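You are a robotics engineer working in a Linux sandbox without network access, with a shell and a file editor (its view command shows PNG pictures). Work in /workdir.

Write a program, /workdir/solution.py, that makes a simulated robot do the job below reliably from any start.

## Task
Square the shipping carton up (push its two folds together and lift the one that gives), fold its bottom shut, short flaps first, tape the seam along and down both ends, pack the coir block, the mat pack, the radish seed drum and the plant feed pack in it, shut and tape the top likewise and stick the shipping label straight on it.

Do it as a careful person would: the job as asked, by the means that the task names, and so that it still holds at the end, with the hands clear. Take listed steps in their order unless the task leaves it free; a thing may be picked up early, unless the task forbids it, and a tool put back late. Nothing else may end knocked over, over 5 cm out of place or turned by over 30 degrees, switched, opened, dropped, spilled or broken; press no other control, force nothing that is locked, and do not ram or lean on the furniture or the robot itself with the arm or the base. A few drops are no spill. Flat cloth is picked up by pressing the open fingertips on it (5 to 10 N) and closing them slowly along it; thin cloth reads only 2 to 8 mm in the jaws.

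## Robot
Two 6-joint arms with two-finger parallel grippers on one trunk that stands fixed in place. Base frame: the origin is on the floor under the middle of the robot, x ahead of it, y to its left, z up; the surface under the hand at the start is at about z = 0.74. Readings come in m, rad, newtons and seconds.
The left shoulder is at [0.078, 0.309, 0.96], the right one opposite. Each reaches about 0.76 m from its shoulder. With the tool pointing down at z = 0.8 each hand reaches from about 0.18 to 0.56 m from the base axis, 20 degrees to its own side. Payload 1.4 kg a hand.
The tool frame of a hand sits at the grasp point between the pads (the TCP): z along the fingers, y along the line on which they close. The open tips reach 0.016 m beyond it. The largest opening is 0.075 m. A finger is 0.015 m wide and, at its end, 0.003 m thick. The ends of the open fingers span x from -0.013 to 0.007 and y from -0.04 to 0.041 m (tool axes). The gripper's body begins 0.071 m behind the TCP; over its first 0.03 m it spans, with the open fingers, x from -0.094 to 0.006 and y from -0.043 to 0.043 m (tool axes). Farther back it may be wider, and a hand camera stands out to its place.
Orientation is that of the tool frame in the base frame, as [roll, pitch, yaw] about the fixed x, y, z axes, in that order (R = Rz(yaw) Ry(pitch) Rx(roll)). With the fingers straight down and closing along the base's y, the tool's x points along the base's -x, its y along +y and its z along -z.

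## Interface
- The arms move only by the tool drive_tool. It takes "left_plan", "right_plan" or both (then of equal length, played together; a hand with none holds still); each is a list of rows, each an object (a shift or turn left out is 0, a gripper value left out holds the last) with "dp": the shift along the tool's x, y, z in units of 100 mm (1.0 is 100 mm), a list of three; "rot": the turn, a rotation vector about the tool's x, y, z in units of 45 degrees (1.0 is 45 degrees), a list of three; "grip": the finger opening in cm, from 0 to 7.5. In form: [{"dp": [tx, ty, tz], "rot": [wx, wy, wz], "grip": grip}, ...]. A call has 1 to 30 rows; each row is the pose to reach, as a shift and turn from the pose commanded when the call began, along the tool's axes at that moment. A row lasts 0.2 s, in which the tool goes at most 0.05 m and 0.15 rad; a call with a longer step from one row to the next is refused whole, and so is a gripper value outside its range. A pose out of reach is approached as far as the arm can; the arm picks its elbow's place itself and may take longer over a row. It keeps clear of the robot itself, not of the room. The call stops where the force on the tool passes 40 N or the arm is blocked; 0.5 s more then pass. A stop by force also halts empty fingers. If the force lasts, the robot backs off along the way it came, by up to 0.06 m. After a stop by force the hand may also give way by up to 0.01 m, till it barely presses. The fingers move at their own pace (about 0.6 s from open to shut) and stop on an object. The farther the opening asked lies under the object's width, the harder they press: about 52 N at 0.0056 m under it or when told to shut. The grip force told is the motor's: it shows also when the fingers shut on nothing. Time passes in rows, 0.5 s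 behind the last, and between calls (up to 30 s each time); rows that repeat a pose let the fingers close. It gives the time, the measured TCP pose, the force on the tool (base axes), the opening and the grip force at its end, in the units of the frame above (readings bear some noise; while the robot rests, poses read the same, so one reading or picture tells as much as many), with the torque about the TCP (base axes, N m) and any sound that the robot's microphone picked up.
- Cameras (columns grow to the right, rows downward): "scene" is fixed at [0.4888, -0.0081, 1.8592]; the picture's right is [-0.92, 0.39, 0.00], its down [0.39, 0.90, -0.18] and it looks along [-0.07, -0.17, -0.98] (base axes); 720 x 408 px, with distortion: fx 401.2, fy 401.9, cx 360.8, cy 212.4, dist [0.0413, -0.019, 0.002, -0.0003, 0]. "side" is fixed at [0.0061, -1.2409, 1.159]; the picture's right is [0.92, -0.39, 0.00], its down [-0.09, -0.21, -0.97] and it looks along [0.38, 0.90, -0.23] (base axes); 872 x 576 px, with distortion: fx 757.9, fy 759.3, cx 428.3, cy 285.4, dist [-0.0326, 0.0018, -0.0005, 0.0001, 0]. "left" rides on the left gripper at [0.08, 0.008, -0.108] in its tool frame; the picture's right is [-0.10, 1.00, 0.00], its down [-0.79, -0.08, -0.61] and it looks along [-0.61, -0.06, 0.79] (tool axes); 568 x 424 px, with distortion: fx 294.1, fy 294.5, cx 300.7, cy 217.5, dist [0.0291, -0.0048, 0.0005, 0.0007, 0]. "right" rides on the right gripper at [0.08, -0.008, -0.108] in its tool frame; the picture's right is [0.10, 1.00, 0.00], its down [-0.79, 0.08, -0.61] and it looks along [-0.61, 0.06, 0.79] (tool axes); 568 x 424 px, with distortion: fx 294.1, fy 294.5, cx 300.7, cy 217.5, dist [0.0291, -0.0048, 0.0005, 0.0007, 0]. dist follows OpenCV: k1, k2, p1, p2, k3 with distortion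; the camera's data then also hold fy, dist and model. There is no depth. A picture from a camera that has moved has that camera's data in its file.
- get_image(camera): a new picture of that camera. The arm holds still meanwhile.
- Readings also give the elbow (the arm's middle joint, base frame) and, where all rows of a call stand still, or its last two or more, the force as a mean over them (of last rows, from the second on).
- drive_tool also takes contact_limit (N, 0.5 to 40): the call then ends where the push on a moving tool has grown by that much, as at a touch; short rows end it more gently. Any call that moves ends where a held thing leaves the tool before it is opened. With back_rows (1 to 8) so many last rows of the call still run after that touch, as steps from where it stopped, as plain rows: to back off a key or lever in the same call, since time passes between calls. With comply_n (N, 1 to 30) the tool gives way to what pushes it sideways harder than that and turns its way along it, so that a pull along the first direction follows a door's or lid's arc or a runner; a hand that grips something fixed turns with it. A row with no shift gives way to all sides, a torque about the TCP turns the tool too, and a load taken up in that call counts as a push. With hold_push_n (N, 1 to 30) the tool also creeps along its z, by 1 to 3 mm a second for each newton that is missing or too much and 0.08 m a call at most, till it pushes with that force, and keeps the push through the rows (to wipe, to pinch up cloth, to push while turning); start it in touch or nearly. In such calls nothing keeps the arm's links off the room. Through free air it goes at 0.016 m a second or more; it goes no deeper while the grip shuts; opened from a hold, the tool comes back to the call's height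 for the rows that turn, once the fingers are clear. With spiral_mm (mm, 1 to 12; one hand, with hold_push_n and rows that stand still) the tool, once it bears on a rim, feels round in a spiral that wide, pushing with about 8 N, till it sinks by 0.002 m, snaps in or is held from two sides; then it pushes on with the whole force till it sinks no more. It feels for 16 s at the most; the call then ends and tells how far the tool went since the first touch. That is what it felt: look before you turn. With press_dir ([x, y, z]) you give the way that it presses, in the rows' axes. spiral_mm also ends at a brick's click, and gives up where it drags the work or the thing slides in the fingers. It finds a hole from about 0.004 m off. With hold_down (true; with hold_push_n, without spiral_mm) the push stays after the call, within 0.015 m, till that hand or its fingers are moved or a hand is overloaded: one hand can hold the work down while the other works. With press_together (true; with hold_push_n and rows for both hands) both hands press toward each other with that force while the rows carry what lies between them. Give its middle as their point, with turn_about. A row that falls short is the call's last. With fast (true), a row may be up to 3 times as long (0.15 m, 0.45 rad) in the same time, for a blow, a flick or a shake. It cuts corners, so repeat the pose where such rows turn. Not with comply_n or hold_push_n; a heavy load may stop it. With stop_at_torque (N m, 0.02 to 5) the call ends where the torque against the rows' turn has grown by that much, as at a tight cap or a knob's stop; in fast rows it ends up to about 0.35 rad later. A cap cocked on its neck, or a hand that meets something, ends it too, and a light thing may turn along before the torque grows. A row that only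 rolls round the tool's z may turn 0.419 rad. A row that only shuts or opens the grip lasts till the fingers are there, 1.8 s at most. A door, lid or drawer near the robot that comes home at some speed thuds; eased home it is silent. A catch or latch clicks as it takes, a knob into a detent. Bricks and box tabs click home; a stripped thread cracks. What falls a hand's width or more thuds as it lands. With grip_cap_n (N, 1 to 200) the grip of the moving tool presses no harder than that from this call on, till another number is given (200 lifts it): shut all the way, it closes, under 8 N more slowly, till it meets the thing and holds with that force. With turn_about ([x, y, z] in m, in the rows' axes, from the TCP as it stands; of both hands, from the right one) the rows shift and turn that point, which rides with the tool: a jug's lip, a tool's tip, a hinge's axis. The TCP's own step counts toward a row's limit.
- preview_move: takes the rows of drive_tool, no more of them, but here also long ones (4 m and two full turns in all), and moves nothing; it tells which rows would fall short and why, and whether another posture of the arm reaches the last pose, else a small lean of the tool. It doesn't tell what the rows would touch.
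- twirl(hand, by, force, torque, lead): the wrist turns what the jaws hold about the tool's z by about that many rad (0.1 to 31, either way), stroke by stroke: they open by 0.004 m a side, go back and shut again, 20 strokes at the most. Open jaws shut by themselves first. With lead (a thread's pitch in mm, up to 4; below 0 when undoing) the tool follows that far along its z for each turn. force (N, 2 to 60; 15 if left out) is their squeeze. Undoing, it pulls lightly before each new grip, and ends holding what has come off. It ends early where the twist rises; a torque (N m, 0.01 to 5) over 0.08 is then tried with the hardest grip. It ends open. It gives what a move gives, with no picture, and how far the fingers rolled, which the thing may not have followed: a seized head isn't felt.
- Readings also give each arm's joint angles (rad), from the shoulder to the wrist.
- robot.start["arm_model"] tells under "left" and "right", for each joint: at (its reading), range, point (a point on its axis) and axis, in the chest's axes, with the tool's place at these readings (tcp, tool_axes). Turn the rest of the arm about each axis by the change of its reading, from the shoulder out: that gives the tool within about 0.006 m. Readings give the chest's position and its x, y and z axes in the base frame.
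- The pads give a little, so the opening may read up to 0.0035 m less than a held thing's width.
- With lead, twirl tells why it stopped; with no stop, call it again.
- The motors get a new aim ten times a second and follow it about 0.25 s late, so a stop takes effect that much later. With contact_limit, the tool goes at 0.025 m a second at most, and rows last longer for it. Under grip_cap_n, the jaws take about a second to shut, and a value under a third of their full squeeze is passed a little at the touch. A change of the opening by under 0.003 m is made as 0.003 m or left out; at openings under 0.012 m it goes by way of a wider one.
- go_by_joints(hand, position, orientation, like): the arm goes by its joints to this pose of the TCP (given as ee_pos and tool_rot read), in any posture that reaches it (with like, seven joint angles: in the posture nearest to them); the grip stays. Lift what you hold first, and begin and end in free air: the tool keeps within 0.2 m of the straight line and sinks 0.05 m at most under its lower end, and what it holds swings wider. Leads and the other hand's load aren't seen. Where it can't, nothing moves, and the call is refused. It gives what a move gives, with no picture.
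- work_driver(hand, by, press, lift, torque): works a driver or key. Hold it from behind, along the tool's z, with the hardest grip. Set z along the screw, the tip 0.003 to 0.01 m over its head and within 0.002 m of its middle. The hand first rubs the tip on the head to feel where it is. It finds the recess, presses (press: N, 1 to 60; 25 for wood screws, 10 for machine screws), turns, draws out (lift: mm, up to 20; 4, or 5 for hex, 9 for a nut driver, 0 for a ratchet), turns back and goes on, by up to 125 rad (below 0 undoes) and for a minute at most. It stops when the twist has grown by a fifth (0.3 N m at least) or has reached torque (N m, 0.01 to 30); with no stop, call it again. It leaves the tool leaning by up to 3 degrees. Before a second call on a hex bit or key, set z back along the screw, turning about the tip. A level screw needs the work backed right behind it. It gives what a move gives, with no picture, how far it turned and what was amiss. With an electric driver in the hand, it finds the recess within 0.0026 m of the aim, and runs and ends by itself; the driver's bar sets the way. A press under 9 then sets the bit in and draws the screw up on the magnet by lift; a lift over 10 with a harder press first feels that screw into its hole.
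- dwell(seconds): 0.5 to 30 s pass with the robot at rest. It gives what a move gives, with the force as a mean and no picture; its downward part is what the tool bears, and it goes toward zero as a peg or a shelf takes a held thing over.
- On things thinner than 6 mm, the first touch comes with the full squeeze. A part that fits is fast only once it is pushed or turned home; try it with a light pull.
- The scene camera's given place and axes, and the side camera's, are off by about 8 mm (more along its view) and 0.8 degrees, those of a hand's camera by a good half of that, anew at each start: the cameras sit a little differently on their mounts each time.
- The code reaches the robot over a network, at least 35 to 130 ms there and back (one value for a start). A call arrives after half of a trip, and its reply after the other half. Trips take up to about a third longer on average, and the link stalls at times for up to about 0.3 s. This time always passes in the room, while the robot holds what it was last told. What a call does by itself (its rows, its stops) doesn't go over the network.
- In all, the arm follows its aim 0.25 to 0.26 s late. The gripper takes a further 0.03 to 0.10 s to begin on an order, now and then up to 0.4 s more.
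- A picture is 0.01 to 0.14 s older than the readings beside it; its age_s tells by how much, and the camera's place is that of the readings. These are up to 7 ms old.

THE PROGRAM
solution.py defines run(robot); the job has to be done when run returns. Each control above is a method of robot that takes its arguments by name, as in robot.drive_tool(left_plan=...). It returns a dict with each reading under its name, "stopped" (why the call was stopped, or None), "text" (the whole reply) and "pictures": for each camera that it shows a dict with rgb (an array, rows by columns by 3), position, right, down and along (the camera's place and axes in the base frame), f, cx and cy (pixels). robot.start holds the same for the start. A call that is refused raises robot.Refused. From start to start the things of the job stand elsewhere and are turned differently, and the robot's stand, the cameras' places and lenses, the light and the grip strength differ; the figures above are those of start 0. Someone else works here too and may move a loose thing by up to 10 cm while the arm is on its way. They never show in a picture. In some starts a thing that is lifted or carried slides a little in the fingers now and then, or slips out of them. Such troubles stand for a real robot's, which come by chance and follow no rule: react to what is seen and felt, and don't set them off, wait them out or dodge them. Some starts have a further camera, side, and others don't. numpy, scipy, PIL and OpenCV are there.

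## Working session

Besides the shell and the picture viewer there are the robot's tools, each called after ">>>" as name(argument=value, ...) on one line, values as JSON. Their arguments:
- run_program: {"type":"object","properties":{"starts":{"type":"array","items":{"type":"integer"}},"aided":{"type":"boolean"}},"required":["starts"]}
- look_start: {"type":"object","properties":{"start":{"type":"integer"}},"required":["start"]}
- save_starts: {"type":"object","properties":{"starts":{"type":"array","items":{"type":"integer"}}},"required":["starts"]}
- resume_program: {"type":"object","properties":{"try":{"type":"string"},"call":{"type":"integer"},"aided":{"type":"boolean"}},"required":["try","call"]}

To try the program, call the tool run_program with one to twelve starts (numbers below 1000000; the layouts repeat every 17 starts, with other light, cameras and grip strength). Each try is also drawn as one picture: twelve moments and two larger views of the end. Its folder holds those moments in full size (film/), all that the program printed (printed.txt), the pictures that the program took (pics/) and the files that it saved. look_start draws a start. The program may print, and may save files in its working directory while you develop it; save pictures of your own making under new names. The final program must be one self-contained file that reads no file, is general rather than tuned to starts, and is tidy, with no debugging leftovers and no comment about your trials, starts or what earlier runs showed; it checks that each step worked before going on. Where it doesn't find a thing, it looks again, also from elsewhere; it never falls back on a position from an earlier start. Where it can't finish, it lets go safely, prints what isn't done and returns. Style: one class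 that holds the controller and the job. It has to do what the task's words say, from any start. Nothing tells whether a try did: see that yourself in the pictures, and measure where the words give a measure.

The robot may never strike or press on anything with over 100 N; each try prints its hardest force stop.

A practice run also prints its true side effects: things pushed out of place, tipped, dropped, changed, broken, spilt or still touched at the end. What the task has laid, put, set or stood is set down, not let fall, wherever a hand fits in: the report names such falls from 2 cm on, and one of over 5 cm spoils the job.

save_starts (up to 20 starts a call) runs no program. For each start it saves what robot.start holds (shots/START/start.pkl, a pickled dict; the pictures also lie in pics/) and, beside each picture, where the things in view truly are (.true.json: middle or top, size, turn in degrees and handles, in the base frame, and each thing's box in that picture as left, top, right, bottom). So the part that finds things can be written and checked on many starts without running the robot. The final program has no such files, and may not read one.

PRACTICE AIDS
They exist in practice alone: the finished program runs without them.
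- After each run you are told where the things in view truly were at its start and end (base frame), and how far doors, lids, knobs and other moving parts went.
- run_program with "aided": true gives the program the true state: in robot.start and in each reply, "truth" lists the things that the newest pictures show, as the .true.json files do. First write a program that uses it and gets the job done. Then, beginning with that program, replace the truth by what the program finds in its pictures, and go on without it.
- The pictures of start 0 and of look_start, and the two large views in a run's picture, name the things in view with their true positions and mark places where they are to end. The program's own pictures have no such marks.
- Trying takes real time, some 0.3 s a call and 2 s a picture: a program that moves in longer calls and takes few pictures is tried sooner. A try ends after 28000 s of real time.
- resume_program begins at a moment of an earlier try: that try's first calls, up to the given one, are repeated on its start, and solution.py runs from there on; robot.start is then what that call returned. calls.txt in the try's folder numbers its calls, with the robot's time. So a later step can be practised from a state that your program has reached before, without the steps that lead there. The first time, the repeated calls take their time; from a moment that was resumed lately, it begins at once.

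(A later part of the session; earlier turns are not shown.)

View /workdir/v/a.png

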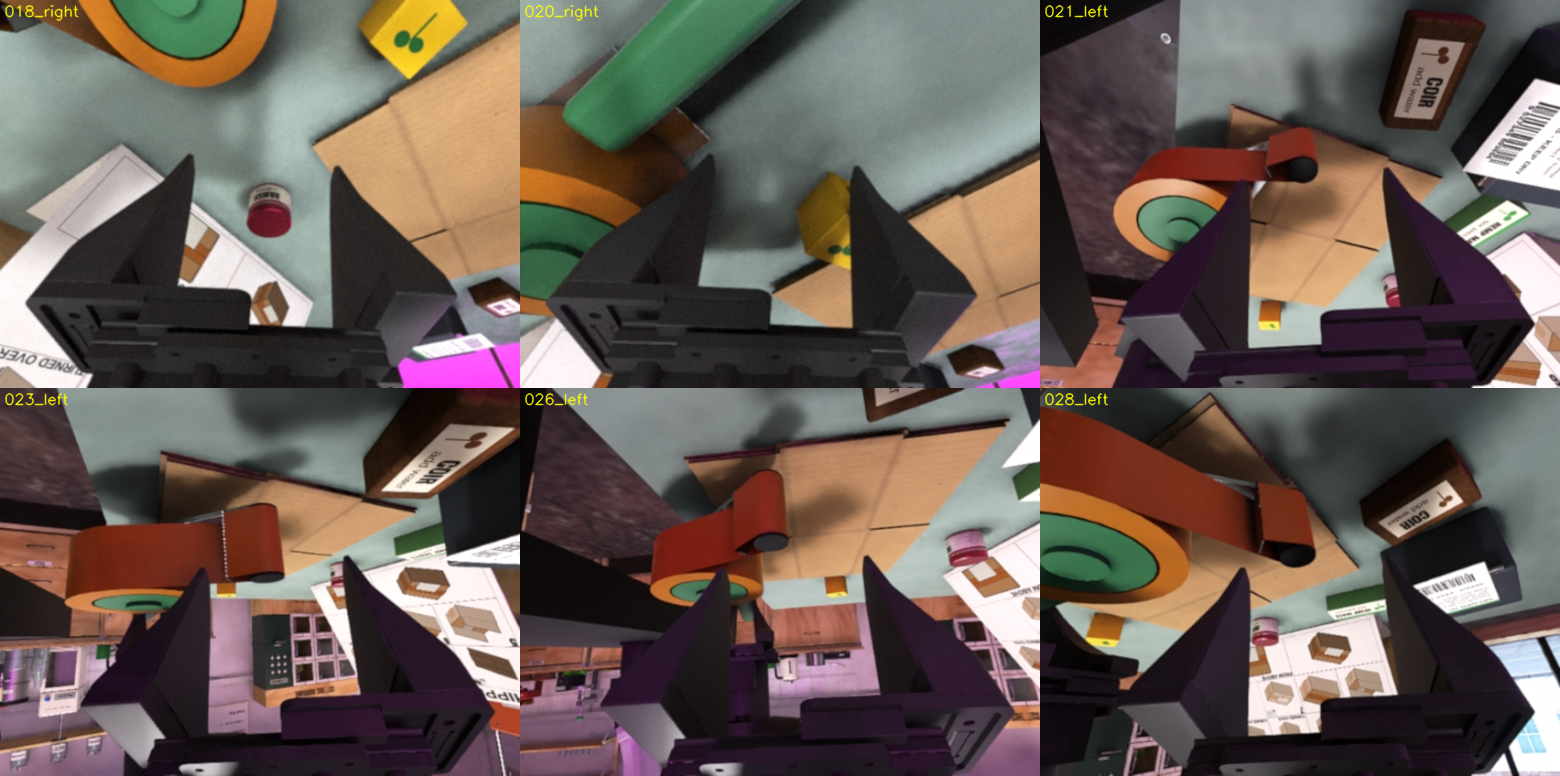

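```bash
cd /workdir && ./mont.py v/a.png 3 480 runs/004_start0/pics/021_left.png:70,110,330,300 runs/015_start5/pics/047_left.png:250,240,370,330 runs/002_start0/pics/00{4,6,9}_right.png runs/004_start0/pics/002_right.png
```

```text
(no output)
```

View /workdir/v/a.png

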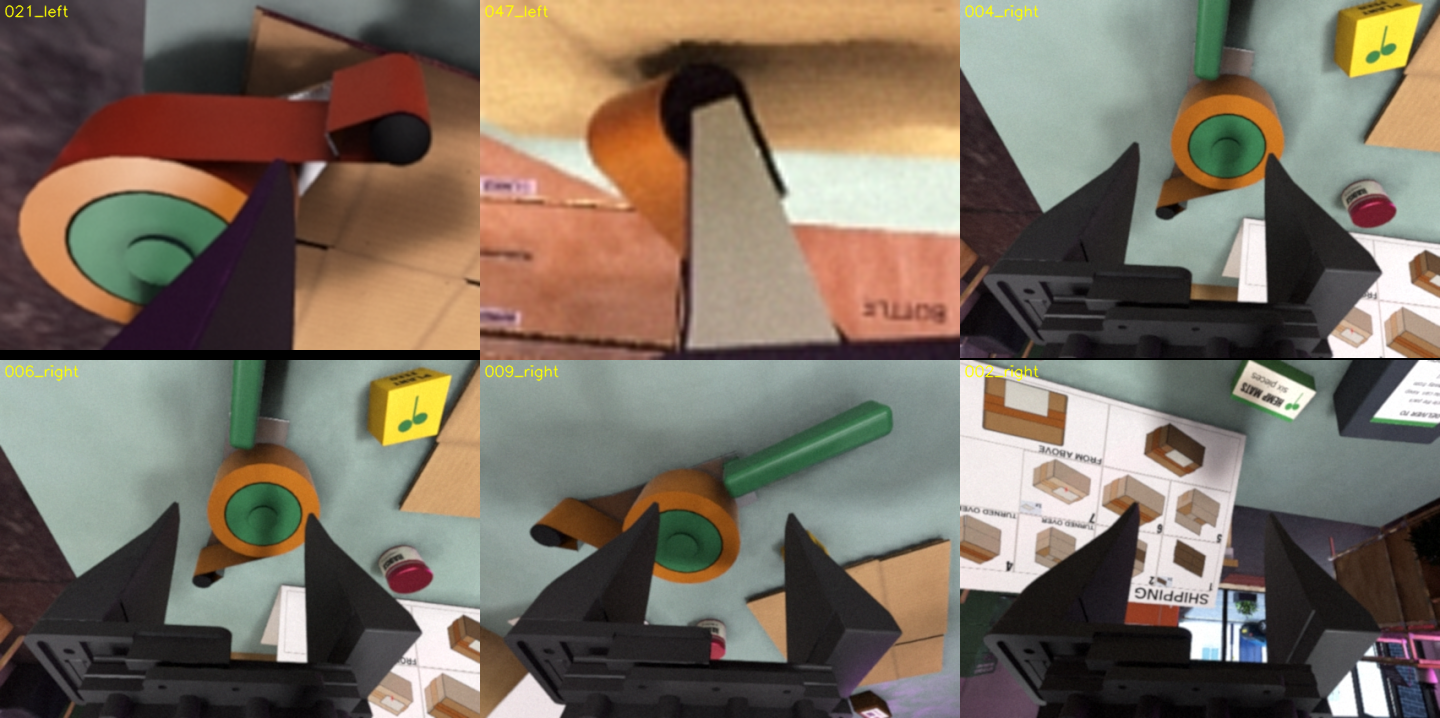

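```bash
cd /workdir && cat > a.py <<'E'
from off import *
s=shot(5); s.table_z=.742; s.things={}
GUN_BALLS=np.vstack([np.linspace((-.05,0,0,.018),(.06,0,0,.018),4),np.c_[ROLL+rot(Z,np.arange(0,360,60))[:,:,0]*.027,[.033]*6],[(.19,-.01,0,.03),(.222,-.028,0,.028)]])
def gun(r,e,psi):
    x=-cos(psi)*Z+sin(psi)*e; y=cos(psi)*e+sin(psi)*Z; G=np.column_stack([x,y,np.cross(x,y)]); return r-G@(ROLLER-.035*X),G
out=[]
for PS in (30,50):
 out=[]
 for tau,ey,bx,by in product((-10,10,25),(-10,-20,-30,-40,-50),(.40,.43,.46),(-.1,-.05,0,.05)):
    GT=rot(Y,-tau)@DOWN@rot(Z,180); s.arms['right'].held=np.c_[(GUN_BALLS[:,:3]-.035*X)@GT,GUN_BALLS[:,3]]
    e=rot(Z,ey)[:,0]; sd=np.cross(Z,e); res=[]
    for h in (.178,.101):
        top=vec(bx,by,s.table_z+h)
        path=[(.12,-.055,-5),(.12,0,-5),(.1,.012,-5),(.02,.012,-5),(-.06,.012,PS/3),(-.105,.012,PS*.7),(-.12,0,PS),(-.12,-.055,PS),(-.12,-.055,5)]
        P=[gun(top+a*e+z*Z,e,ps) for a,z,ps in path]; p=np.array([x[0] for x in P]); R=np.array([x[1]@GT for x in P])
        q,room=inverse(p,R,'right'); 
        if room.min()<.1: break
        B=s.balls('right',q,.02); g=s.clearance('right',B,ignore=('arm',)).min()
        if g<0: break
        # side hold
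        a,tl,w=grid((-.04,0,.04),(25,35,45,55),(0,180))
        RL=leaning(ey-90+0*a,tl,ey-90+w); pl=top+a[:,None]*e+.058*sd+.005*Z-RL@TIP
        ql,rl=inverse(pl,RL,'left'); BL=s.balls('left',ql,.07)
        gl=ball_gap(BL[:,None],B[None,3:]).min(1); k=np.argmax(np.minimum(gl*5,rl))
        res.append((room.min(),g,rl[k],gl[k],a[k],tl[k],w[k]))
    else:
        r=np.array(res); out.append((min(r[:,0].min(),r[:,1].min()*8,r[:,2].min(),r[:,3].min()*5),tau,ey,bx,by,*r[:,:4].min(0),*r[0,4:]))
 print(PS); print(np.array(sorted(out,reverse=True)[:12]))
E
python3 a.py
```

```text
30
[[  0.162  10.    -10.      0.4     0.      0.242   0.034   0.41    0.032   0.04   45.    180.   ]
 [  0.162  10.    -10.      0.4     0.05    0.208   0.034   0.44    0.032   0.04   45.    180.   ]
 [  0.162  10.    -20.      0.4     0.      0.362   0.034   0.245   0.032   0.04   45.    180.   ]
 [  0.162  10.    -20.      0.4    -0.05    0.207   0.034   0.313   0.032   0.04   45.    180.   ]
 [  0.154  10.    -20.      0.4     0.05    0.541   0.034   0.154   0.032   0.04   45.    180.   ]
 [  0.143  10.    -20.      0.43   -0.05    0.249   0.034   0.238   0.029   0.     45.    180.   ]
 [  0.143  10.    -20.      0.46   -0.05    0.177   0.034   0.179   0.029   0.     55.    180.   ]
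 [  0.143  10.    -20.      0.43    0.05    0.339   0.034   0.157   0.029   0.     45.    180.   ]
 [  0.143  10.    -20.      0.43    0.      0.401   0.034   0.254   0.029   0.     45.    180.   ]
 [  0.133  25.    -30.      0.4    -0.05    0.424   0.034   0.247   0.027  -0.04   45.    180.   ]
 [  0.133  25.    -30.      0.4    -0.1     0.369   0.034   0.305   0.027  -0.04   45.    180.   ]
 [  0.133  10.    -20.      0.46    0.      0.159   0.034   0.259   0.027  -0.04   45.    180.   ]]
50
[[  0.143  10.    -20.      0.43   -0.05    0.149   0.028   0.238   0.029   0.     45.    180.   ]
 [  0.143  10.    -20.      0.46   -0.05    0.173   0.034   0.179   0.029   0.     55.    180.   ]
 [  0.143  10.    -20.      0.43    0.      0.335   0.019   0.254   0.029   0.     45.    180.   ]
 [  0.133  10.    -20.      0.46    0.      0.159   0.034   0.259   0.027  -0.04   45.    180.   ]
 [  0.133  10.    -30.      0.43   -0.1     0.187   0.022   0.151   0.027  -0.04   45.    180.   ]
 [  0.115  10.    -30.      0.43   -0.05    0.363   0.017   0.115   0.027  -0.04   45.    180.   ]
 [  0.026  10.    -20.      0.4    -0.05    0.142   0.003   0.313   0.032   0.04   45.    180.   ]
 [  0.021  25.    -30.      0.43   -0.1     0.141   0.003   0.151   0.027  -0.04   45.    180.   ]
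 [  0.014  10.    -10.      0.4     0.      0.11    0.002   0.41    0.032   0.04   45.    180.   ]
 [  0.014  10.    -20.      0.43    0.05    0.339   0.002   0.157   0.029   0.     45.    180.   ]
 [  0.009  10.    -10.      0.4     0.05    0.208   0.001   0.44    0.032   0.04   45.    180.   ]
 [ -0.028  10.    -30.      0.46    0.      0.434   0.021  -0.028   0.012  -0.04   35.    180.   ]]
```

```bash
cd /workdir
python3 - <<'E'
s=open('src/60_carton.py').read()
i=s.index('    def stand_up(')
s=s[:i]+'''    def carry_carton(self, end, spot, yaw):
        """Takes the carton by a long flap of one end and stands it at a spot with that end up."""
        carton, plans = self.things["carton"], []
        opening, plates = end * carton.R[:, 1], carton_plates(carton)
        points = np.vstack([corners(plate) for plate in plates.values()])
        axis, tip = unit(np.cross(opening, Z)), np.arccos(min(opening[2], 1)) / DEG
        for wall, turn in product(("front", "back"), wrap(yaw - heading(carton.R[:, 0]) + vec(0, 180))):
            if carton.R[2] @ plates[wall].centre < -0.03:
                continue
            stages = []
            for raised, part, lift, sag in ((0, 0, 0, tip / 7), (0.3, 0.1, 0.01, 5 + tip / 13), (0.65, 0.3, 0.015, 8),
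                                            (1, 0.6, 0.03, 5), (1, 1, 0.015, 5), (1, 1, -0.002, 0)):
                R = rot(Z, part * turn) @ rot(axis, raised * tip) @ carton.R
                p = vec(*carton.p[:2] + part * (spot - carton.p[:2]), self.table_z + lift - (points @ R[2]).min())
                stages.append(changed(carton, p=p, R=R, flaps={**carton.flaps, (wall, end): -sag}))
            flaps = [placed([carton_plates(stage)[wall, end]], stage.p, stage.R)[0] for stage in stages]
            slant, flip = (a[:, None] for a in grid(range(-60, 61, 10), (0, 180)))
            R = np.array([flap.axes for flap in flaps]) @ rot(Z, slant) @ rot(X, 90 * end) @ rot(Z, flip)
            p = np.array([flap.centre + end * (FLAP / 2 - 0.015) * flap.axes[:, 1] for flap in flaps])
            for hand in SIDE:
                try:
                    plans.append((self.rate(hand, p, R, 0.04, (slant[:, 0] / 50) ** 2 + abs(turn) / 180,
                                            ignore=("carton", "arm"))[0], hand, stages))
                except Trouble:
                    continue
        best, hand, stages = min(plans, key=lambda plan: plan[0].cost)
        first = best.ways[0]
        self.stow(OTHER[hand])
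        self.travel(**{hand: Way(first.p + 0.05 * opening, first.R, 0.04)})
        self.move(0.06, **{hand: first})
        self.set_grip(hand, 0)
        self.move(0.1, **{hand: best.ways[1:]})
        self.set_grip(hand, 0.04)
        self.shift(hand, 0.045 * Z)
        self.things["carton"] = stages[-1]

    # ------------------------------------------------------------ folding

    def lid(self):
        """The upper face of the standing carton: its middle, and axes along the seam (away), to its left and up."""
        carton = self.things["carton"]
        yaw = WORK_YAW + wrap(heading(carton.R[:, 0]) - WORK_YAW, 180)
        p, R = carton.p + (HEIGHT + CARD) / 2 * Z, rot(Z, yaw)
        return Record(p=p, R=R, yaw=yaw, end=1 if carton.R[2, 1] > 0 else -1, at=lambda *local: p + R @ vec(*local))

    def with_flaps(self, walls, angle):
        carton = self.things["carton"]
        return changed(carton, flaps={**carton.flaps, **{(wall, self.lid().end): angle for wall in walls}})

    def tip_runs(self, hand, points, along, extra, ample=0.02):
        """Rated ways to lead the shut fingertips through points; pointing along the given way is preferred."""
        R = leaning(*grid(range(0, 360, 20), range(5, 66, 10), range(0, 360, 20)))
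        cost, R = 3 - 3 * R[:, :, 2] @ unit(along), np.repeat(R[:, None], len(points), 1)
        return self.rate(hand, points - R @ TIP, R, 0.0, cost, ignore=("carton", "arm"), extra=extra, ample=ample)

    def on_flap(self, outward, half, angle, radius, off=0.0):
        """Where a fingertip is that touches a flap folded by angle, and the way that it pushes."""
        along, normal = cos(angle) * Z - sin(angle) * outward, sin(angle) * Z + cos(angle) * outward
        return self.lid().p + (half + CARD / 2) * outward - CARD / 2 * Z + radius * along + (0.006 + off) * normal, -normal

    def fold_short_flaps(self, deepest):
        """Both hands fold a short flap each, at once and past level, since the card springs back by half."""
        lid, angles = self.lid(), np.linspace(0, deepest, 7)
        extra = [solid(self.with_flaps(WALLS[1::2], angle)) for angle in angles]
        plans = []
        for way in (-1, 1):
            arcs = {hand: [self.on_flap(way * SIDE[hand] * lid.R[:, 0], LENGTH / 2, angle, 0.052, 0.025 * (angle == 0))
                           for angle in angles] for hand in SIDE}
            plans.append((self.pair(*[self.tip_runs(hand, np.array(arcs[hand])[:, 0], arcs[hand][4][1], extra)
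                                      for hand in SIDE]), arcs))
        best, arcs = min(plans, key=lambda plan: plan[0].cost)
        R = {"left": best.left.ways[0].R, "right": best.right.ways[0].R}
        self.travel(**{hand: by_tip(arcs[hand][0][0], R[hand], 0.0) for hand in SIDE})
        self.move(0.05, hold=8, **{hand: [by_tip(point, R[hand], push=(2 + angle / 35) * push)
                                          for angle, (point, push) in zip(angles[1:], arcs[hand][1:])] for hand in SIDE})
        self.pic('side')
        self.move(0.08, **{hand: [by_tip(arcs[hand][4][0], R[hand]), by_tip(arcs[hand][1][0] + 0.02 * Z, R[hand])] for hand in SIDE})
        self.things["carton"] = changed(self.with_flaps(WALLS[1::2], deepest / 2), angle=88)
'''
open('src/60_carton.py','w').write(s)
s=open('src/10_shapes.py').read()
s=s.replace('''

def carton_plates''','''WORK_SPOT, WORK_YAW = vec(0.43, 0), -20


def carton_plates''',1)
open('src/10_shapes.py','w').write(s)
E
cat > j3.py <<'E'
def job(s):
    F=s.find_carton
    s.steps(('cal',s.aided_start),('sq',lambda:(s.square_up(),F())),('t1',lambda:(s.carry_carton(-1,WORK_SPOT,WORK_YAW),F())),
      ('short',lambda:(s.fold_short_flaps(135),F())))
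E
./rs 023 sq; ./mk 5 st.py j3.py;  grep -v box /tmp/dry/log.txt | cut -c1-120
```

```text
/workdir/runs/023_start5 call 99
dry ok 5 13 40.7 real 2 cpu 2
   rate left #7 cost 2.4 gap 0.023 room 0.13
   rate right #18 cost 1.1 gap 0.025 room 0.37
 100 4s L 143,539,1013 e-4,1,2 r3 F0,0,1 g0
 101 9s R 242,17,905 e-2,-6,-8 r2 F-1,0,0 g40
 102 11s R 298,24,911 e4,6,-2 r1 F-1,0,0 g40
 103 11s R 298,24,911 e4,6,-2 r1 F-1,0,0 g0
 105 19s R 399,-70,976 e-1,1,-5 r2 F-1,0,0 g0
 106 20s R 399,-70,976 e-1,1,-5 r2 F-1,0,0 g40
 107 21s R 401,-73,1020 e1,-3,-6 r2 F-1,0,0 g40
== t1 107
   rate left #2051 cost 0.1 gap 0.021 room 0.41
   rate right #43 cost 2.5 gap 0.013 room 0.13
   pair cost 11.3 gap 0.039 0.005/0.45 0.003/0.08
   rate left #2101 cost 7.2 gap -0.000 room 0.56
   rate right #144 cost 0.7 gap 0.019 room 0.18
   pair cost 18.1 gap 0.016 -0.003/0.18 0.004/0.99
 109 28s L 302,40,982 e2,-12,0 r2 F0,0,1 g0
 110 32s R 555,-57,970 e0,-3,-9 r2 F-1,0,0 g0
 111 38s L 330,55,867 e-37,27,-30 r10 F0,0,1 g0 R 502,-51,867 e14,-21,-28 r4 F-1,0,0 g0
 113 41s L 340,39,1013 e-2,2,13 r1 F0,0,1 g0 R 514,-41,989 e1,-2,-9 r2 F-1,0,0 g0
== short 113
real 2 cpu 2
```

```bash
cd /workdir && python3 - <<'E'
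s=open('src/60_carton.py').read()
i=s.index('    def fold_short_flaps(')
s=s[:i]+'''    def fold_short_flaps(self, deepest):
        """Both hands fold a short flap each, at once and past level, since the card springs back by half."""
        lid, angles = self.lid(), np.linspace(0, deepest, 7)
        extra = [solid(self.with_flaps(WALLS[1::2], angle)) for angle in angles]
        arcs = {hand: np.array([self.on_flap(-side * lid.R[:, 0], LENGTH / 2, angle, 0.052, 0.025 * (angle == 0))
                                for angle in angles]) for hand, side in SIDE.items()}
        best = self.pair(*[self.tip_runs(hand, arcs[hand][:, 0], arcs[hand][3, 1], extra) for hand in SIDE])
        R = {"left": best.left.ways[0].R, "right": best.right.ways[0].R}
        self.travel(**{hand: by_tip(arcs[hand][0, 0], R[hand], 0.0) for hand in SIDE})
        self.move(0.05, hold=8, **{hand: [by_tip(point, R[hand], push=(2 + angle / 35) * push)
                                          for angle, (point, push) in zip(angles[1:], arcs[hand][1:])] for hand in SIDE})
        self.pic('side')
        self.move(0.08, **{hand: [by_tip(arcs[hand][4, 0], R[hand]), by_tip(arcs[hand][1, 0] + 0.02 * Z, R[hand])] for hand in SIDE})
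        self.things["carton"] = changed(self.with_flaps(WALLS[1::2], deepest / 2), angle=88)

    def fold_long_flaps(self):
        """Both hands fold a long flap each; the left one then spreads its fingers and holds both down."""
        lid, angles = self.lid(), (15, 30, 45, 60, 75, 90)

        def left(angle, force=0.0, off=0.0, grip=0.0, sway=None):
            point, push = self.on_flap(lid.R[:, 1], WIDTH / 2, angle, 0.055, off)
            R = lid.R @ rot(X, angle / 9 - 25 if sway is None else sway) @ leaning(0, 25, 0)
            return by_tip(point + 0.025 * lid.R[:, 0] * -1 - grip / 2 * R[:, 1], R, grip, force * push)

        def right(angle, force=0.0, off=0.0):
            point, push = self.on_flap(-lid.R[:, 1], WIDTH / 2, angle, 0.048, off)
            return by_tip(point + 0.015 * lid.R[:, 0], leaning(lid.yaw + 85, 48, lid.yaw + 85), 0.0, force * push)

        self.travel(left=left(0, off=0.025), right=right(0, off=0.025))
        for angle in angles:
            self.move(0.04, left=left(angle, 1 + angle / 10), right=right(angle, 1 + angle / 9))
            if angle in (45, 90): self.pic('side')
        self.move(0.04, left=left(90, 10, grip=0.04), hold=4)
        self.move(0.04, left=left(90, 16, grip=0.04, sway=0))
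        self.pic('side')
        self.move(0.06, left=left(90, 22, grip=0.04, sway=0), right=[right(90), right(80, off=0.05)])
        self.pic('side')
        self.things["carton"] = self.with_flaps(WALLS, 90)
'''
open('src/60_carton.py','w').write(s)
open('src/70_tape.py','w').write('''
    # ------------------------------------------------------------ taping

    def take_gun(self, grasp):
        gun, arm = self.things["gun"], self.arms["right"]
        way = Way(gun.p + gun.R @ grasp.p, gun.R @ grasp.R, 0.06)
        self.travel(right=way._replace(p=way.p + 0.07 * Z))
        self.move(0.06, right=way)
        self.settle("right")
        self.set_grip("right", 0)
        del self.things["gun"]
        arm.held = np.c_[(GUN_BALLS[:, :3] - grasp.p) @ grasp.R, GUN_BALLS[:, 3]]
        arm.weight, arm.weight_at, arm.contact = 3.5, (vec(0.11, 0.015, 0) - grasp.p) @ grasp.R, (ROLLER - grasp.p) @ grasp.R
        self.shift("right", 0.07 * Z, 0.08)

    def lay_gun(self, gun, grasp):
        arm, way = self.arms["right"], Way(gun.p + gun.R @ grasp.p, gun.R @ grasp.R)
        self.travel(right=way._replace(p=way.p + 0.07 * Z))
        self.move(0.05, right=way)
        arm.held, arm.weight, arm.contact = np.zeros((0, 4)), 0.0, TIP
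        self.move(right=way._replace(push=-2 * Z))
        self.set_grip("right", 0.06)
        self.things["gun"] = gun
        self.shift("right", 0.07 * Z)

    def parking_place(self):
        """A place for the gun where the hand can take it from either side."""
        gun = self.things["gun"]
        yaw, dx, dy = grid(range(0, 360, 10), *[np.linspace(-0.15, 0.15, 11)] * 2)
        R = rot(Z, yaw)
        p = gun.p + 0.1 * (gun.R - R)[..., 0] + np.c_[dx, dy, 0 * dx]
        poses = [(p + R @ grasp.p + up * Z, R @ grasp.R) for grasp in (PLAIN_GRASP, WORKING_GRASP) for up in (0, 0.07)]
        rooms = np.min([true_inverse(*pose, "right", self.arms["right"].error)[1] for pose in poses], 0)
        q = true_inverse(*poses[2], "right", self.arms["right"].error)[0]
        k = np.argmax(np.minimum(rooms, 0.3) - np.hypot(dx, dy) - 0.2 * (q[:, 5] > 0))
        return changed(gun, p=p[k], R=R[k])

    def gun_at(self, along, up, lean, push=(0, 0), across=0.0):
        """The hand's pose that has the roller's axis at a place by the seam and the handle leaning ahead."""
        lid = self.lid()
        R = lid.R @ rot(Y, -lean) @ np.column_stack([-Z, X, -Y])
        return Way(lid.at(along, across, up) - R @ (ROLLER - WORKING_GRASP.p), R @ WORKING_GRASP.R, None, lid.R @ vec(push[0], 0, push[1]))
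''')
s=open('src/10_shapes.py').read()
s=s.replace('''WORK_SPOT,''','''GUN_BALLS = np.vstack([np.linspace((-0.05, 0, 0, 0.018), (0.06, 0, 0, 0.018), 4), (0.19, -0.01, 0, 0.029), (0.222, -0.028, 0, 0.028),
                       [(*ROLL + 0.03 * rot(Z, angle)[:, 0], 0.029) for angle in range(0, 360, 45)]])
PLAIN_GRASP, WORKING_GRASP = Way(0.015 * X, DOWN), Way(0.035 * X, leaning(0, 10, 180))
WORK_SPOT,''',1)
open('src/10_shapes.py','w').write(s)
E
cat > j3.py <<'E'
def job(s):
    F=s.find_carton
    def park():
        s.stow('left'); g=s.parking_place(); log('park',g.p,heading(g.R[:,0])); s.take_gun(PLAIN_GRASP); s.lay_gun(g,PLAIN_GRASP); s.pic('scene')
        if not s.robot.fake: s.truth('gun'); log(s.things['gun'].p,heading(s.things['gun'].R[:,0]))
    def gun():
        s.take_gun(WORKING_GRASP); s.travel(right=s.gun_at(.15,0,-5)); s.pic('side')
    s.steps(('cal',s.aided_start),('sq',lambda:(s.square_up(),F())),('park',park),('t1',lambda:(s.carry_carton(-1,WORK_SPOT,-90),F())),
      ('short',lambda:(s.fold_short_flaps(135),F())),('t2',lambda:(s.carry_carton(-1,WORK_SPOT,WORK_YAW),F())),('long',lambda:(s.fold_long_flaps(),F())),('gun',gun))
E
./mk 5 st.py j3.py;  grep -v box /tmp/dry/log.txt | cut -c1-120 | grep -v "^ 1"
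```

```text
    s.steps(('cal',s.aided_start),('sq',lambda:(s.square_up(),F())),('park',park),('t1',lambda:(s.carry_carton(-1,WORK_SPOT,-90),F())),
                                                                                                ~~~~~~~~~~~~~~^^^^^^^^^^^^^^^^^^
  File "/workdir/solution.py", line 835, in carry_carton
    best, hand, stages = min(plans, key=lambda plan: plan[0].cost)
                         ~~~^^^^^^^^^^^^^^^^^^^^^^^^^^^^^^^^^^^^^^
ValueError: min() iterable argument is empty
park [0.488, -0.384, 0.773] -110.0
== park 111
real 0 cpu 1
```

```bash
cd /workdir && sed -i 's/(1, 0.6, 0.03, 5), (1, 1, 0.015, 5), (1, 1, -0.002, 0))/(0.8, 0.6, 0.015, 5), (0.9, 1, 0.008, 5), (1, 1, -0.002, 0))/' src/60_carton.py && sed -i 's/(q\[:, 5\] > 0)/(q[:, 5] < 0)/' src/70_tape.py && sed -i 's/carry_carton(-1,WORK_SPOT,-90)/carry_carton(-1,vec(.42,-.02),-90)/' j3.py; ./mk 5 st.py j3.py;  grep -v box /tmp/dry/log.txt | cut -c1-120 | grep -v "^ 1"
```

```text
dry ok 5 47 107.7 real 2 cpu 3
park [0.377, -0.542, 0.773] 40.0
== park 111
   rate right #22 cost 2.6 gap 0.023 room 0.13
== t1 118
   rate left #1922 cost 0.1 gap 0.020 room 0.33
   rate right #400 cost 0.2 gap 0.020 room 0.24
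   pair cost 4.0 gap 0.038 0.007/0.86 0.013/0.26
== short 123
   rate left #20 cost 1.0 gap 0.131 room 0.63
   rate left #3 cost 1.7 gap 0.176 room 0.21
   rate right #22 cost 1.9 gap 0.132 room 0.22
== t2 130
== long 145
== gun 153
real 2 cpu 3
```

>>> resume_program(try="runs/023_start5", call=99, aided=true)

```text
start 5: the program ran to its end; ended at 218 s after 26 calls; force stops 1, the hardest at 40 N; side effects: order right bottom is still touched; picture: runs/032_start5/film.png
truly, at the start (base frame, m): shipping carton middle [0.406, 0.003, 0.746], turned -92.0 degrees; coir block middle [0.597, 0.152, 0.76], turned 82.0 degrees; shipping carton inside top [0.361, 0.005, 0.822], turned -92.0 degrees; mat pack middle [0.628, 0.032, 0.758], turned -19.0 degrees; radish seed drum middle [0.606, -0.323, 0.766], turned 131.0 degrees; plant feed pack middle [0.614, -0.239, 0.765], turned -28.0 degrees; shipping label middle [0.417, 0.313, 0.819], turned -92.0 degrees; green tape gun middle [0.447, -0.461, 0.773], turned 2.0 degrees; shipping carton left bottom flap middle [0.322, 0.037, 0.752], turned to 0.0 degrees (shut 90.0, open 0.0); shipping carton front bottom flap middle [0.317, 0.007, 0.746], turned to 0.0 degrees (shut 90.0, open 0.0); shipping carton left wall middle [0.407, 0.033, 0.752], turned to 2.0 degrees (shut 90.0, open 0.0); label feeder middle [0.443, 0.312, 0.781], turned -92.0 degrees; shipping carton left top flap middle [0.492, 0.03, 0.752], turned to 0.0 degrees (shut 90.0, open 0.0); shipping carton back bottom flap middle [0.311, -0.143, 0.755], turned to 0.0 degrees (shut 90.0, open 0.0); shipping carton front top flap middle [0.494, 0.0, 0.746], turned to 0.0 degrees (shut 90.0, open 0.0); shipping carton back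 wall middle [0.4, -0.147, 0.755], turned to 178.0 degrees (shut 90.0, open 0.0)
truly, at the end (base frame, m): shipping carton middle [0.344, -0.049, 0.87], turned -89.0 degrees; coir block middle [0.597, 0.152, 0.76], turned 82.0 degrees; shipping carton inside top [0.421, -0.047, 0.915], turned -89.0 degrees; mat pack middle [0.628, 0.032, 0.758], turned -19.0 degrees; radish seed drum middle [0.606, -0.323, 0.766], turned 131.0 degrees; plant feed pack middle [0.614, -0.239, 0.765], turned -28.0 degrees; shipping label middle [0.417, 0.313, 0.819], turned -92.0 degrees; shipping carton right bottom flap middle [0.424, -0.122, 0.903], turned to 112.6 degrees (shut 90.0, open 0.0); shipping carton left wall middle [0.419, 0.056, 0.87], turned to 87.2 degrees (shut 90.0, open 0.0); shipping carton left bottom flap middle [0.419, 0.042, 0.953], turned to 20.9 degrees (shut 90.0, open 0.0); shipping carton right wall middle [0.423, -0.158, 0.87], turned to 87.2 degrees (shut 90.0, open 0.0); shipping carton front bottom flap middle [0.343, -0.049, 0.959], turned to -1.4 degrees (shut 90.0, open 0.0); shipping carton back wall middle [0.498, -0.053, 0.87], turned to 92.8 degrees (shut 90.0, open 0.0); shipping carton back bottom flap middle [0.499, -0.053, 0.959], turned to -1.4 degrees (shut 90.0, open 0.0); shipping carton left top flap middle [0.419, 0.056, 0.786], turned to -0.0 degrees (shut 90.0, open 0.0); shipping carton front top flap middle [0.345, -0.049, 0.782], turned to 0.9 degrees (shut 90.0, open 0.0)
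truly, parts that move: shipping carton left bottom flap turns from 90 (shut) to 0 (open) degrees: 0 at the start, 0 to 20.9 on the way, 20.9 at the end; shipping carton front bottom flap turns from 90 (shut) to 0 (open) degrees: 0 at the start, -1.4 to 0.2 on the way, -1.4 at the end; shipping carton left wall turns from 90 (shut) to 0 (open) degrees: 2 at the start, 2 to 87.2 on the way, 87.2 at the end; shipping carton left top flap turns from 90 (shut) to 0 (open) degrees: 0 at the start, 0 to 0 on the way, -0 at the end; shipping carton back bottom flap turns from 90 (shut) to 0 (open) degrees: 0 at the start, -9.9 to 0.1 on the way, -1.4 at the end; shipping carton front top flap turns from 90 (shut) to 0 (open) degrees: 0 at the start, 0 to 0.9 on the way, 0.9 at the end; shipping carton back wall turns from 90 (shut) to 0 (open) degrees: 178 at the start, 92.8 to 178 on the way, 92.8 at the end; shipping carton right wall turns from 90 (shut) to 0 (open) degrees: 86.8 at the start, 85.4 to 87.2 on the way, 87.2 at the end
```

```bash
cd /workdir && CROP=250,80,680,460 W=400 C=3 N=7 ./show
```

```text
 100 170s L 147,536,1014 e0,-1,3 r0 F2,4,3 g0
      box b:0,0,0,0 t:0,0,0,0 w86 [0.405, 0.014, 0.746] y-96 t0
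park [0.377, -0.542, 0.773] 40.0
 101 172s R 367,-479,841 e-2,1,-2 r1 F-7,5,-1 g60
 102 175s R 368,-481,771 e-1,0,-2 r0 F1,0,3 g60
 103 176s R 368,-480,772 e-1,1,-1 r0 F1,0,-3 g60
 104 177s R 368,-480,772 e-1,1,-1 r0 F-2,0,-1 g22
 105 178s R 364,-478,836 e-5,3,-7 r2 F-1,2,-9 g22
 106 180s R 384,-528,841 e-5,4,-2 r1 F-8,7,-4 g22
 107 183s R 388,-531,773 e0,1,0 r1 F1,1,1 g22
 108 184s R 388,-531,772 e-1,1,-1 r1 F5,-1,9 g22
 109 185s R 386,-530,765 e-2,2,-8 r1 F1,0,3 g60
 110 187s R 385,-531,839 e-4,2,-4 r1 F1,1,-4 g60
[0.378, -0.537, 0.773] 40.0
== park 111
   rate right #22 cost 2.6 gap 0.023 room 0.13
 112 188s L 147,537,1013 e-1,-1,2 r1 F1,4,5 g0
 113 194s R 242,21,910 e-2,-2,-3 r1 F1,0,4 g39
 114 196s R 293,18,910 e-1,0,-3 r0 F-3,-3,4 g39
 115 197s R 294,19,913 e0,2,1 r1 F-3,-2,2 g3
      box b:0,0,0,-9 t:0,0,0,0 w86 [0.402, 0.016, 0.747] y-96 t2
 116 202s R 497,-25,987 e0,0,6 r1 F-14,-3,-3 g3
      box b:0,0,0,0 t:0,0,0,0 w85 [0.344, -0.012, 0.87] y-90 t90
 117 203s R 495,-25,978 e-1,-1,-3 r1 F-12,-2,-4 g40
 118 205s R 493,-23,1025 e-2,1,-1 r0 F-13,-4,-6 g40
   carton [0.421, -0.018, 0.87] yaw -90.3 up [0.0, -1.0, 0.0] moved [0.001, 0.002, 0.001] fit 11 0.0006
== t1 120
   rate left #1922 cost 0.1 gap 0.020 room 0.32
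   rate right #400 cost 0.3 gap 0.020 room 0.23
   pair cost 3.6 gap 0.052 0.008/0.40 0.012/0.52
 121 209s L 416,118,981 e-1,-1,-2 r1 F-8,3,-5 g0
 122 214s R 412,-158,977 e-3,1,-5 r1 F1,-1,2 g0
 123 218s L 412,75,907 e0,0,0 r0 F4,-2,-2 g0 R 413,-94,908 e0,0,0 r0 F-4,-1,-2 g0
    ! stopped : stopped in row 17 (left hand): the force on the tool passed its limit at 40 N (the readings are from after the stop); the commanded pose is now the measured one
    ! stops so far : 1, the hardest at 40 N
    ! stopped in row 17 (left hand) : the force on the tool passed its limit at 40 N (the readings are from after the stop); the commanded pose is now the measured one
      box b:20,113,-1,-1 t:0,0,0,0 w87 [0.344, -0.048, 0.87] y-89 t90
EXC Trouble('a move was cut short: stopped in row 17 (left hand): the force on the tool passed its limit at 40 N (the readings are from after the stop); the commanded pose is now the measured one') ['run:1052', 'job:1066', 'steps:1042', '<lambda>:1067', 'fold_short_flaps:879', 'move:467', 'play:972', 'play:489', 'send:969', 'send:507']
      box b:20,112,-1,-1 t:0,0,0,0 w87 [0.344, -0.049, 0.87] y-89 t90
real 52 cpu 2
```

View /workdir/v/a.png

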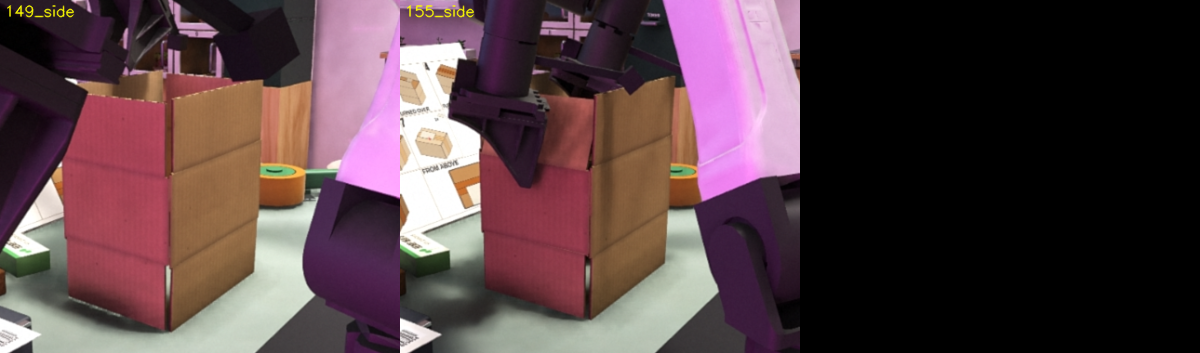

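```bash
cd /workdir
python3 - <<'E'
s=open('src/60_carton.py').read()
i=s.index('    def with_flaps(')
s=s[:i]+'''    def wall_toward(self, way):
        carton = self.things["carton"]
        return max(WALLS, key=lambda wall: way @ carton.R @ carton_plates(carton)[wall].axes[:, 2])

    def with_flap(self, wall, angle):
        carton = self.things["carton"]
        return changed(carton, flaps={**carton.flaps, (wall, self.lid().end): angle})

    def on_flap(self, wall, angle, radius, off=0.0):
        """Where a fingertip is that touches a flap folded by angle, and the way that it pushes."""
        carton, end = self.with_flap(wall, angle), self.lid().end
        flap = placed([carton_plates(carton)[wall, end]], carton.p, carton.R)[0]
        return flap.centre + flap.axes @ vec(0, end * (radius - FLAP / 2), 0.006 + off), -flap.axes[:, 2]

    def brace(self, hand, wall):
        """Sets the open fingertips against a wall, just under its crease, so that the carton cannot slide that way."""
        carton = self.things["carton"]
        point, inward = self.on_flap(wall, 0, -0.016, 0.001)
        tilt, flip = (a[:, None] for a in grid(range(35, 81, 5), (0, 180)))
        R = leaning(heading(inward), tilt, heading(inward) + flip)
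        way = self.rate(hand, point - R @ TIP, R, 0.07, 1 - sin(tilt[:, 0]), ignore=("carton", "arm"),
                        extra=[solid(carton)], ample=0.015)[0].ways[0]
        clear = Way(way.p - 0.03 * inward, way.R, 0.07)
        self.travel(**{hand: clear})
        self.move(0.05, **{hand: way})
        return clear

    def fold_flap(self, hand, wall, deepest, radius=0.052, aside=ZERO, R=None, grip=0.0):
        """Leads a fingertip round a crease, pushing as hard as the card resists."""
        angles = np.linspace(0, deepest, 7)
        arc = np.array([self.on_flap(wall, angle, radius, 0.025 * (angle == 0)) for angle in angles])
        if R is None:
            R = leaning(*grid(range(0, 360, 20), range(5, 66, 10), range(0, 360, 20)))
            cost, R = 3 - 3 * R[:, :, 2] @ arc[3, 1], np.repeat(R[:, None], len(arc), 1)
            R = R[self.rate(hand, arc[:, 0] + aside - R @ TIP, R, 0.0, cost, ignore=("carton",), ample=0.02,
                            extra=[solid(self.with_flap(wall, angle)) for angle in angles])[0].index]
        forces = np.minimum(angles, 20 + angles / 2) / (16 if wall in SIDE else 10)
        ways = [by_tip(point + aside + grip / 2 * np.sign(axes[:, 1] @ arc[0, 1]) * axes[:, 1], axes, grip, force * push)
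                for (point, push), force, axes in zip(arc, forces, R)]
        self.travel(**{hand: ways[0]})
        for k in (1, 3, 5):
            self.move(0.05, **{hand: ways[k:k + 2]})
        self.pic('side')
        return [way._replace(push=ZERO) for way in ways]

    def fold_short_flaps(self, deepest):
        """Folds the short flaps well past level, since the card springs back by half."""
        for hand, side in SIDE.items():
            wall = self.wall_toward(side * Y)
            clear = self.brace(OTHER[hand], self.wall_toward(-side * Y))
            ways = self.fold_flap(hand, wall, deepest)
            self.move(0.08, **{hand: [ways[4], ways[1]._replace(p=ways[1].p + 0.02 * Z)]})
            self.move(0.08, **{OTHER[hand]: clear})
            self.things["carton"] = changed(self.with_flap(wall, deepest / 2), angle=88)
            self.find_carton()

    def fold_long_flaps(self):
        """The right hand folds one long flap and holds it; the left folds the other and comes down on both."""
        lid = self.lid()
        near, far = self.wall_toward(-lid.R[:, 1]), self.wall_toward(lid.R[:, 1])
        clear = self.brace("left", far)
        right = self.fold_flap("right", near, 90, 0.048, 0.025 * lid.R[:, 0], [leaning(lid.yaw + 85, 48, lid.yaw + 85)] * 7)[-1]
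        self.move(0.06, left=clear, right=right._replace(push=-15 * Z))
        self.things["carton"] = self.with_flap(near, 90)
        R = lid.R @ rot(X, vec(-25, -25, -22, -18, -12, -6, 0)) @ leaning(0, 25, 0)
        left = self.fold_flap("left", far, 90, 0.055, -0.025 * lid.R[:, 0], R, 0.04)[-1]
        self.move(0.06, left=left._replace(push=-22 * Z), right=[right, right._replace(p=right.p + lid.R @ vec(0, -0.03, 0.04))])
        self.things["carton"] = self.with_flap(far, 90)
'''
open('src/60_carton.py','w').write(s)
E
./rs 032 t1; ./mk 5 st.py j3.py;  grep -v box /tmp/dry/log.txt | cut -c1-120 | grep -v "^ 1"
```

```text
/workdir/runs/032_start5 call 120
dry ok 5 42 107.6 real 3 cpu 3
   rate right #15 cost 0.1 gap 0.039 room 0.31
   rate left #1796 cost 0.3 gap 0.017 room 0.24
   rate left #14 cost 0.1 gap 0.025 room 0.30
   rate right #400 cost 0.2 gap 0.019 room 0.25
== short 138
   rate left #20 cost 1.0 gap 0.131 room 0.63
   rate left #3 cost 1.8 gap 0.176 room 0.20
   rate right #22 cost 2.0 gap 0.132 room 0.21
== t2 145
   rate left #5 cost 0.3 gap 0.029 room 0.27
== long 159
== gun 167
real 3 cpu 3
```

>>> resume_program(try="runs/032_start5", call=120, aided=true)

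```text
start 5: the program ran to its end; ended at 300 s after 49 calls; force stops 0; side effects: order left bottom is still touched; order back bottom is still touched; order front bottom is still touched; picture: runs/033_start5/film.png
truly, at the start (base frame, m): shipping carton middle [0.406, 0.003, 0.746], turned -92.0 degrees; coir block middle [0.597, 0.152, 0.76], turned 82.0 degrees; shipping carton inside top [0.361, 0.005, 0.822], turned -92.0 degrees; mat pack middle [0.628, 0.032, 0.758], turned -19.0 degrees; radish seed drum middle [0.606, -0.323, 0.766], turned 131.0 degrees; plant feed pack middle [0.614, -0.239, 0.765], turned -28.0 degrees; shipping label middle [0.417, 0.313, 0.819], turned -92.0 degrees; green tape gun middle [0.447, -0.461, 0.773], turned 2.0 degrees; shipping carton left bottom flap middle [0.322, 0.037, 0.752], turned to 0.0 degrees (shut 90.0, open 0.0); shipping carton front bottom flap middle [0.317, 0.007, 0.746], turned to 0.0 degrees (shut 90.0, open 0.0); shipping carton left wall middle [0.407, 0.033, 0.752], turned to 2.0 degrees (shut 90.0, open 0.0); label feeder middle [0.443, 0.312, 0.781], turned -92.0 degrees; shipping carton left top flap middle [0.492, 0.03, 0.752], turned to 0.0 degrees (shut 90.0, open 0.0); shipping carton back bottom flap middle [0.311, -0.143, 0.755], turned to 0.0 degrees (shut 90.0, open 0.0); shipping carton front top flap middle [0.494, 0.0, 0.746], turned to 0.0 degrees (shut 90.0, open 0.0); shipping carton back wall middle [0.4, -0.147, 0.755], turned to 178.0 degrees (shut 90.0, open 0.0)
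truly, at the end (base frame, m): shipping carton middle [0.353, -0.005, 0.871], turned -11.0 degrees; coir block middle [0.597, 0.152, 0.76], turned 82.0 degrees; shipping carton inside top [0.367, 0.071, 0.914], turned -11.0 degrees; mat pack middle [0.634, 0.044, 0.758], turned -29.0 degrees; radish seed drum middle [0.606, -0.323, 0.766], turned 131.0 degrees; plant feed pack middle [0.614, -0.239, 0.765], turned -28.0 degrees; shipping label middle [0.417, 0.313, 0.819], turned -92.0 degrees; shipping carton front bottom flap middle [0.352, -0.006, 0.96], turned to -4.0 degrees (shut 90.0, open 0.0); shipping carton left bottom flap middle [0.324, 0.029, 0.955], turned to 5.2 degrees (shut 90.0, open 0.0); shipping carton back bottom flap middle [0.501, 0.027, 0.96], turned to -2.3 degrees (shut 90.0, open 0.0); shipping carton front top flap middle [0.353, -0.007, 0.782], turned to 0.1 degrees (shut 90.0, open 0.0); shipping carton left wall middle [0.324, 0.031, 0.87], turned to 20.3 degrees (shut 90.0, open 0.0); shipping carton back wall middle [0.501, 0.024, 0.871], turned to 159.7 degrees (shut 90.0, open 0.0); shipping carton right bottom flap middle [0.53, -0.008, 0.957], turned to 3.5 degrees (shut 90.0, open 0.0); shipping carton left top flap middle [0.324, 0.029, 0.785], turned to -0.0 degrees (shut 90.0, open 0.0); shipping carton right wall middle [0.531, -0.012, 0.872], turned to 20.3 degrees (shut 90.0, open 0.0)
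truly, parts that move: shipping carton left bottom flap turns from 90 (shut) to 0 (open) degrees: 0 at the start, 0 to 38.1 on the way, 5.2 at the end; shipping carton front bottom flap turns from 90 (shut) to 0 (open) degrees: 0 at the start, -9.2 to 0.2 on the way, -4 at the end; shipping carton left wall turns from 90 (shut) to 0 (open) degrees: 2 at the start, 2 to 86.8 on the way, 20.3 at the end; shipping carton left top flap turns from 90 (shut) to 0 (open) degrees: 0 at the start, 0 to 0 on the way, -0 at the end; shipping carton back bottom flap turns from 90 (shut) to 0 (open) degrees: 0 at the start, -14.6 to 0.1 on the way, -2.3 at the end; shipping carton front top flap turns from 90 (shut) to 0 (open) degrees: 0 at the start, -0.7 to 1.4 on the way, 0.1 at the end; shipping carton back wall turns from 90 (shut) to 0 (open) degrees: 178 at the start, 93.2 to 178 on the way, 159.7 at the end; shipping carton right wall turns from 90 (shut) to 0 (open) degrees: 86.8 at the start, 20.3 to 86.8 on the way, 20.3 at the end
```

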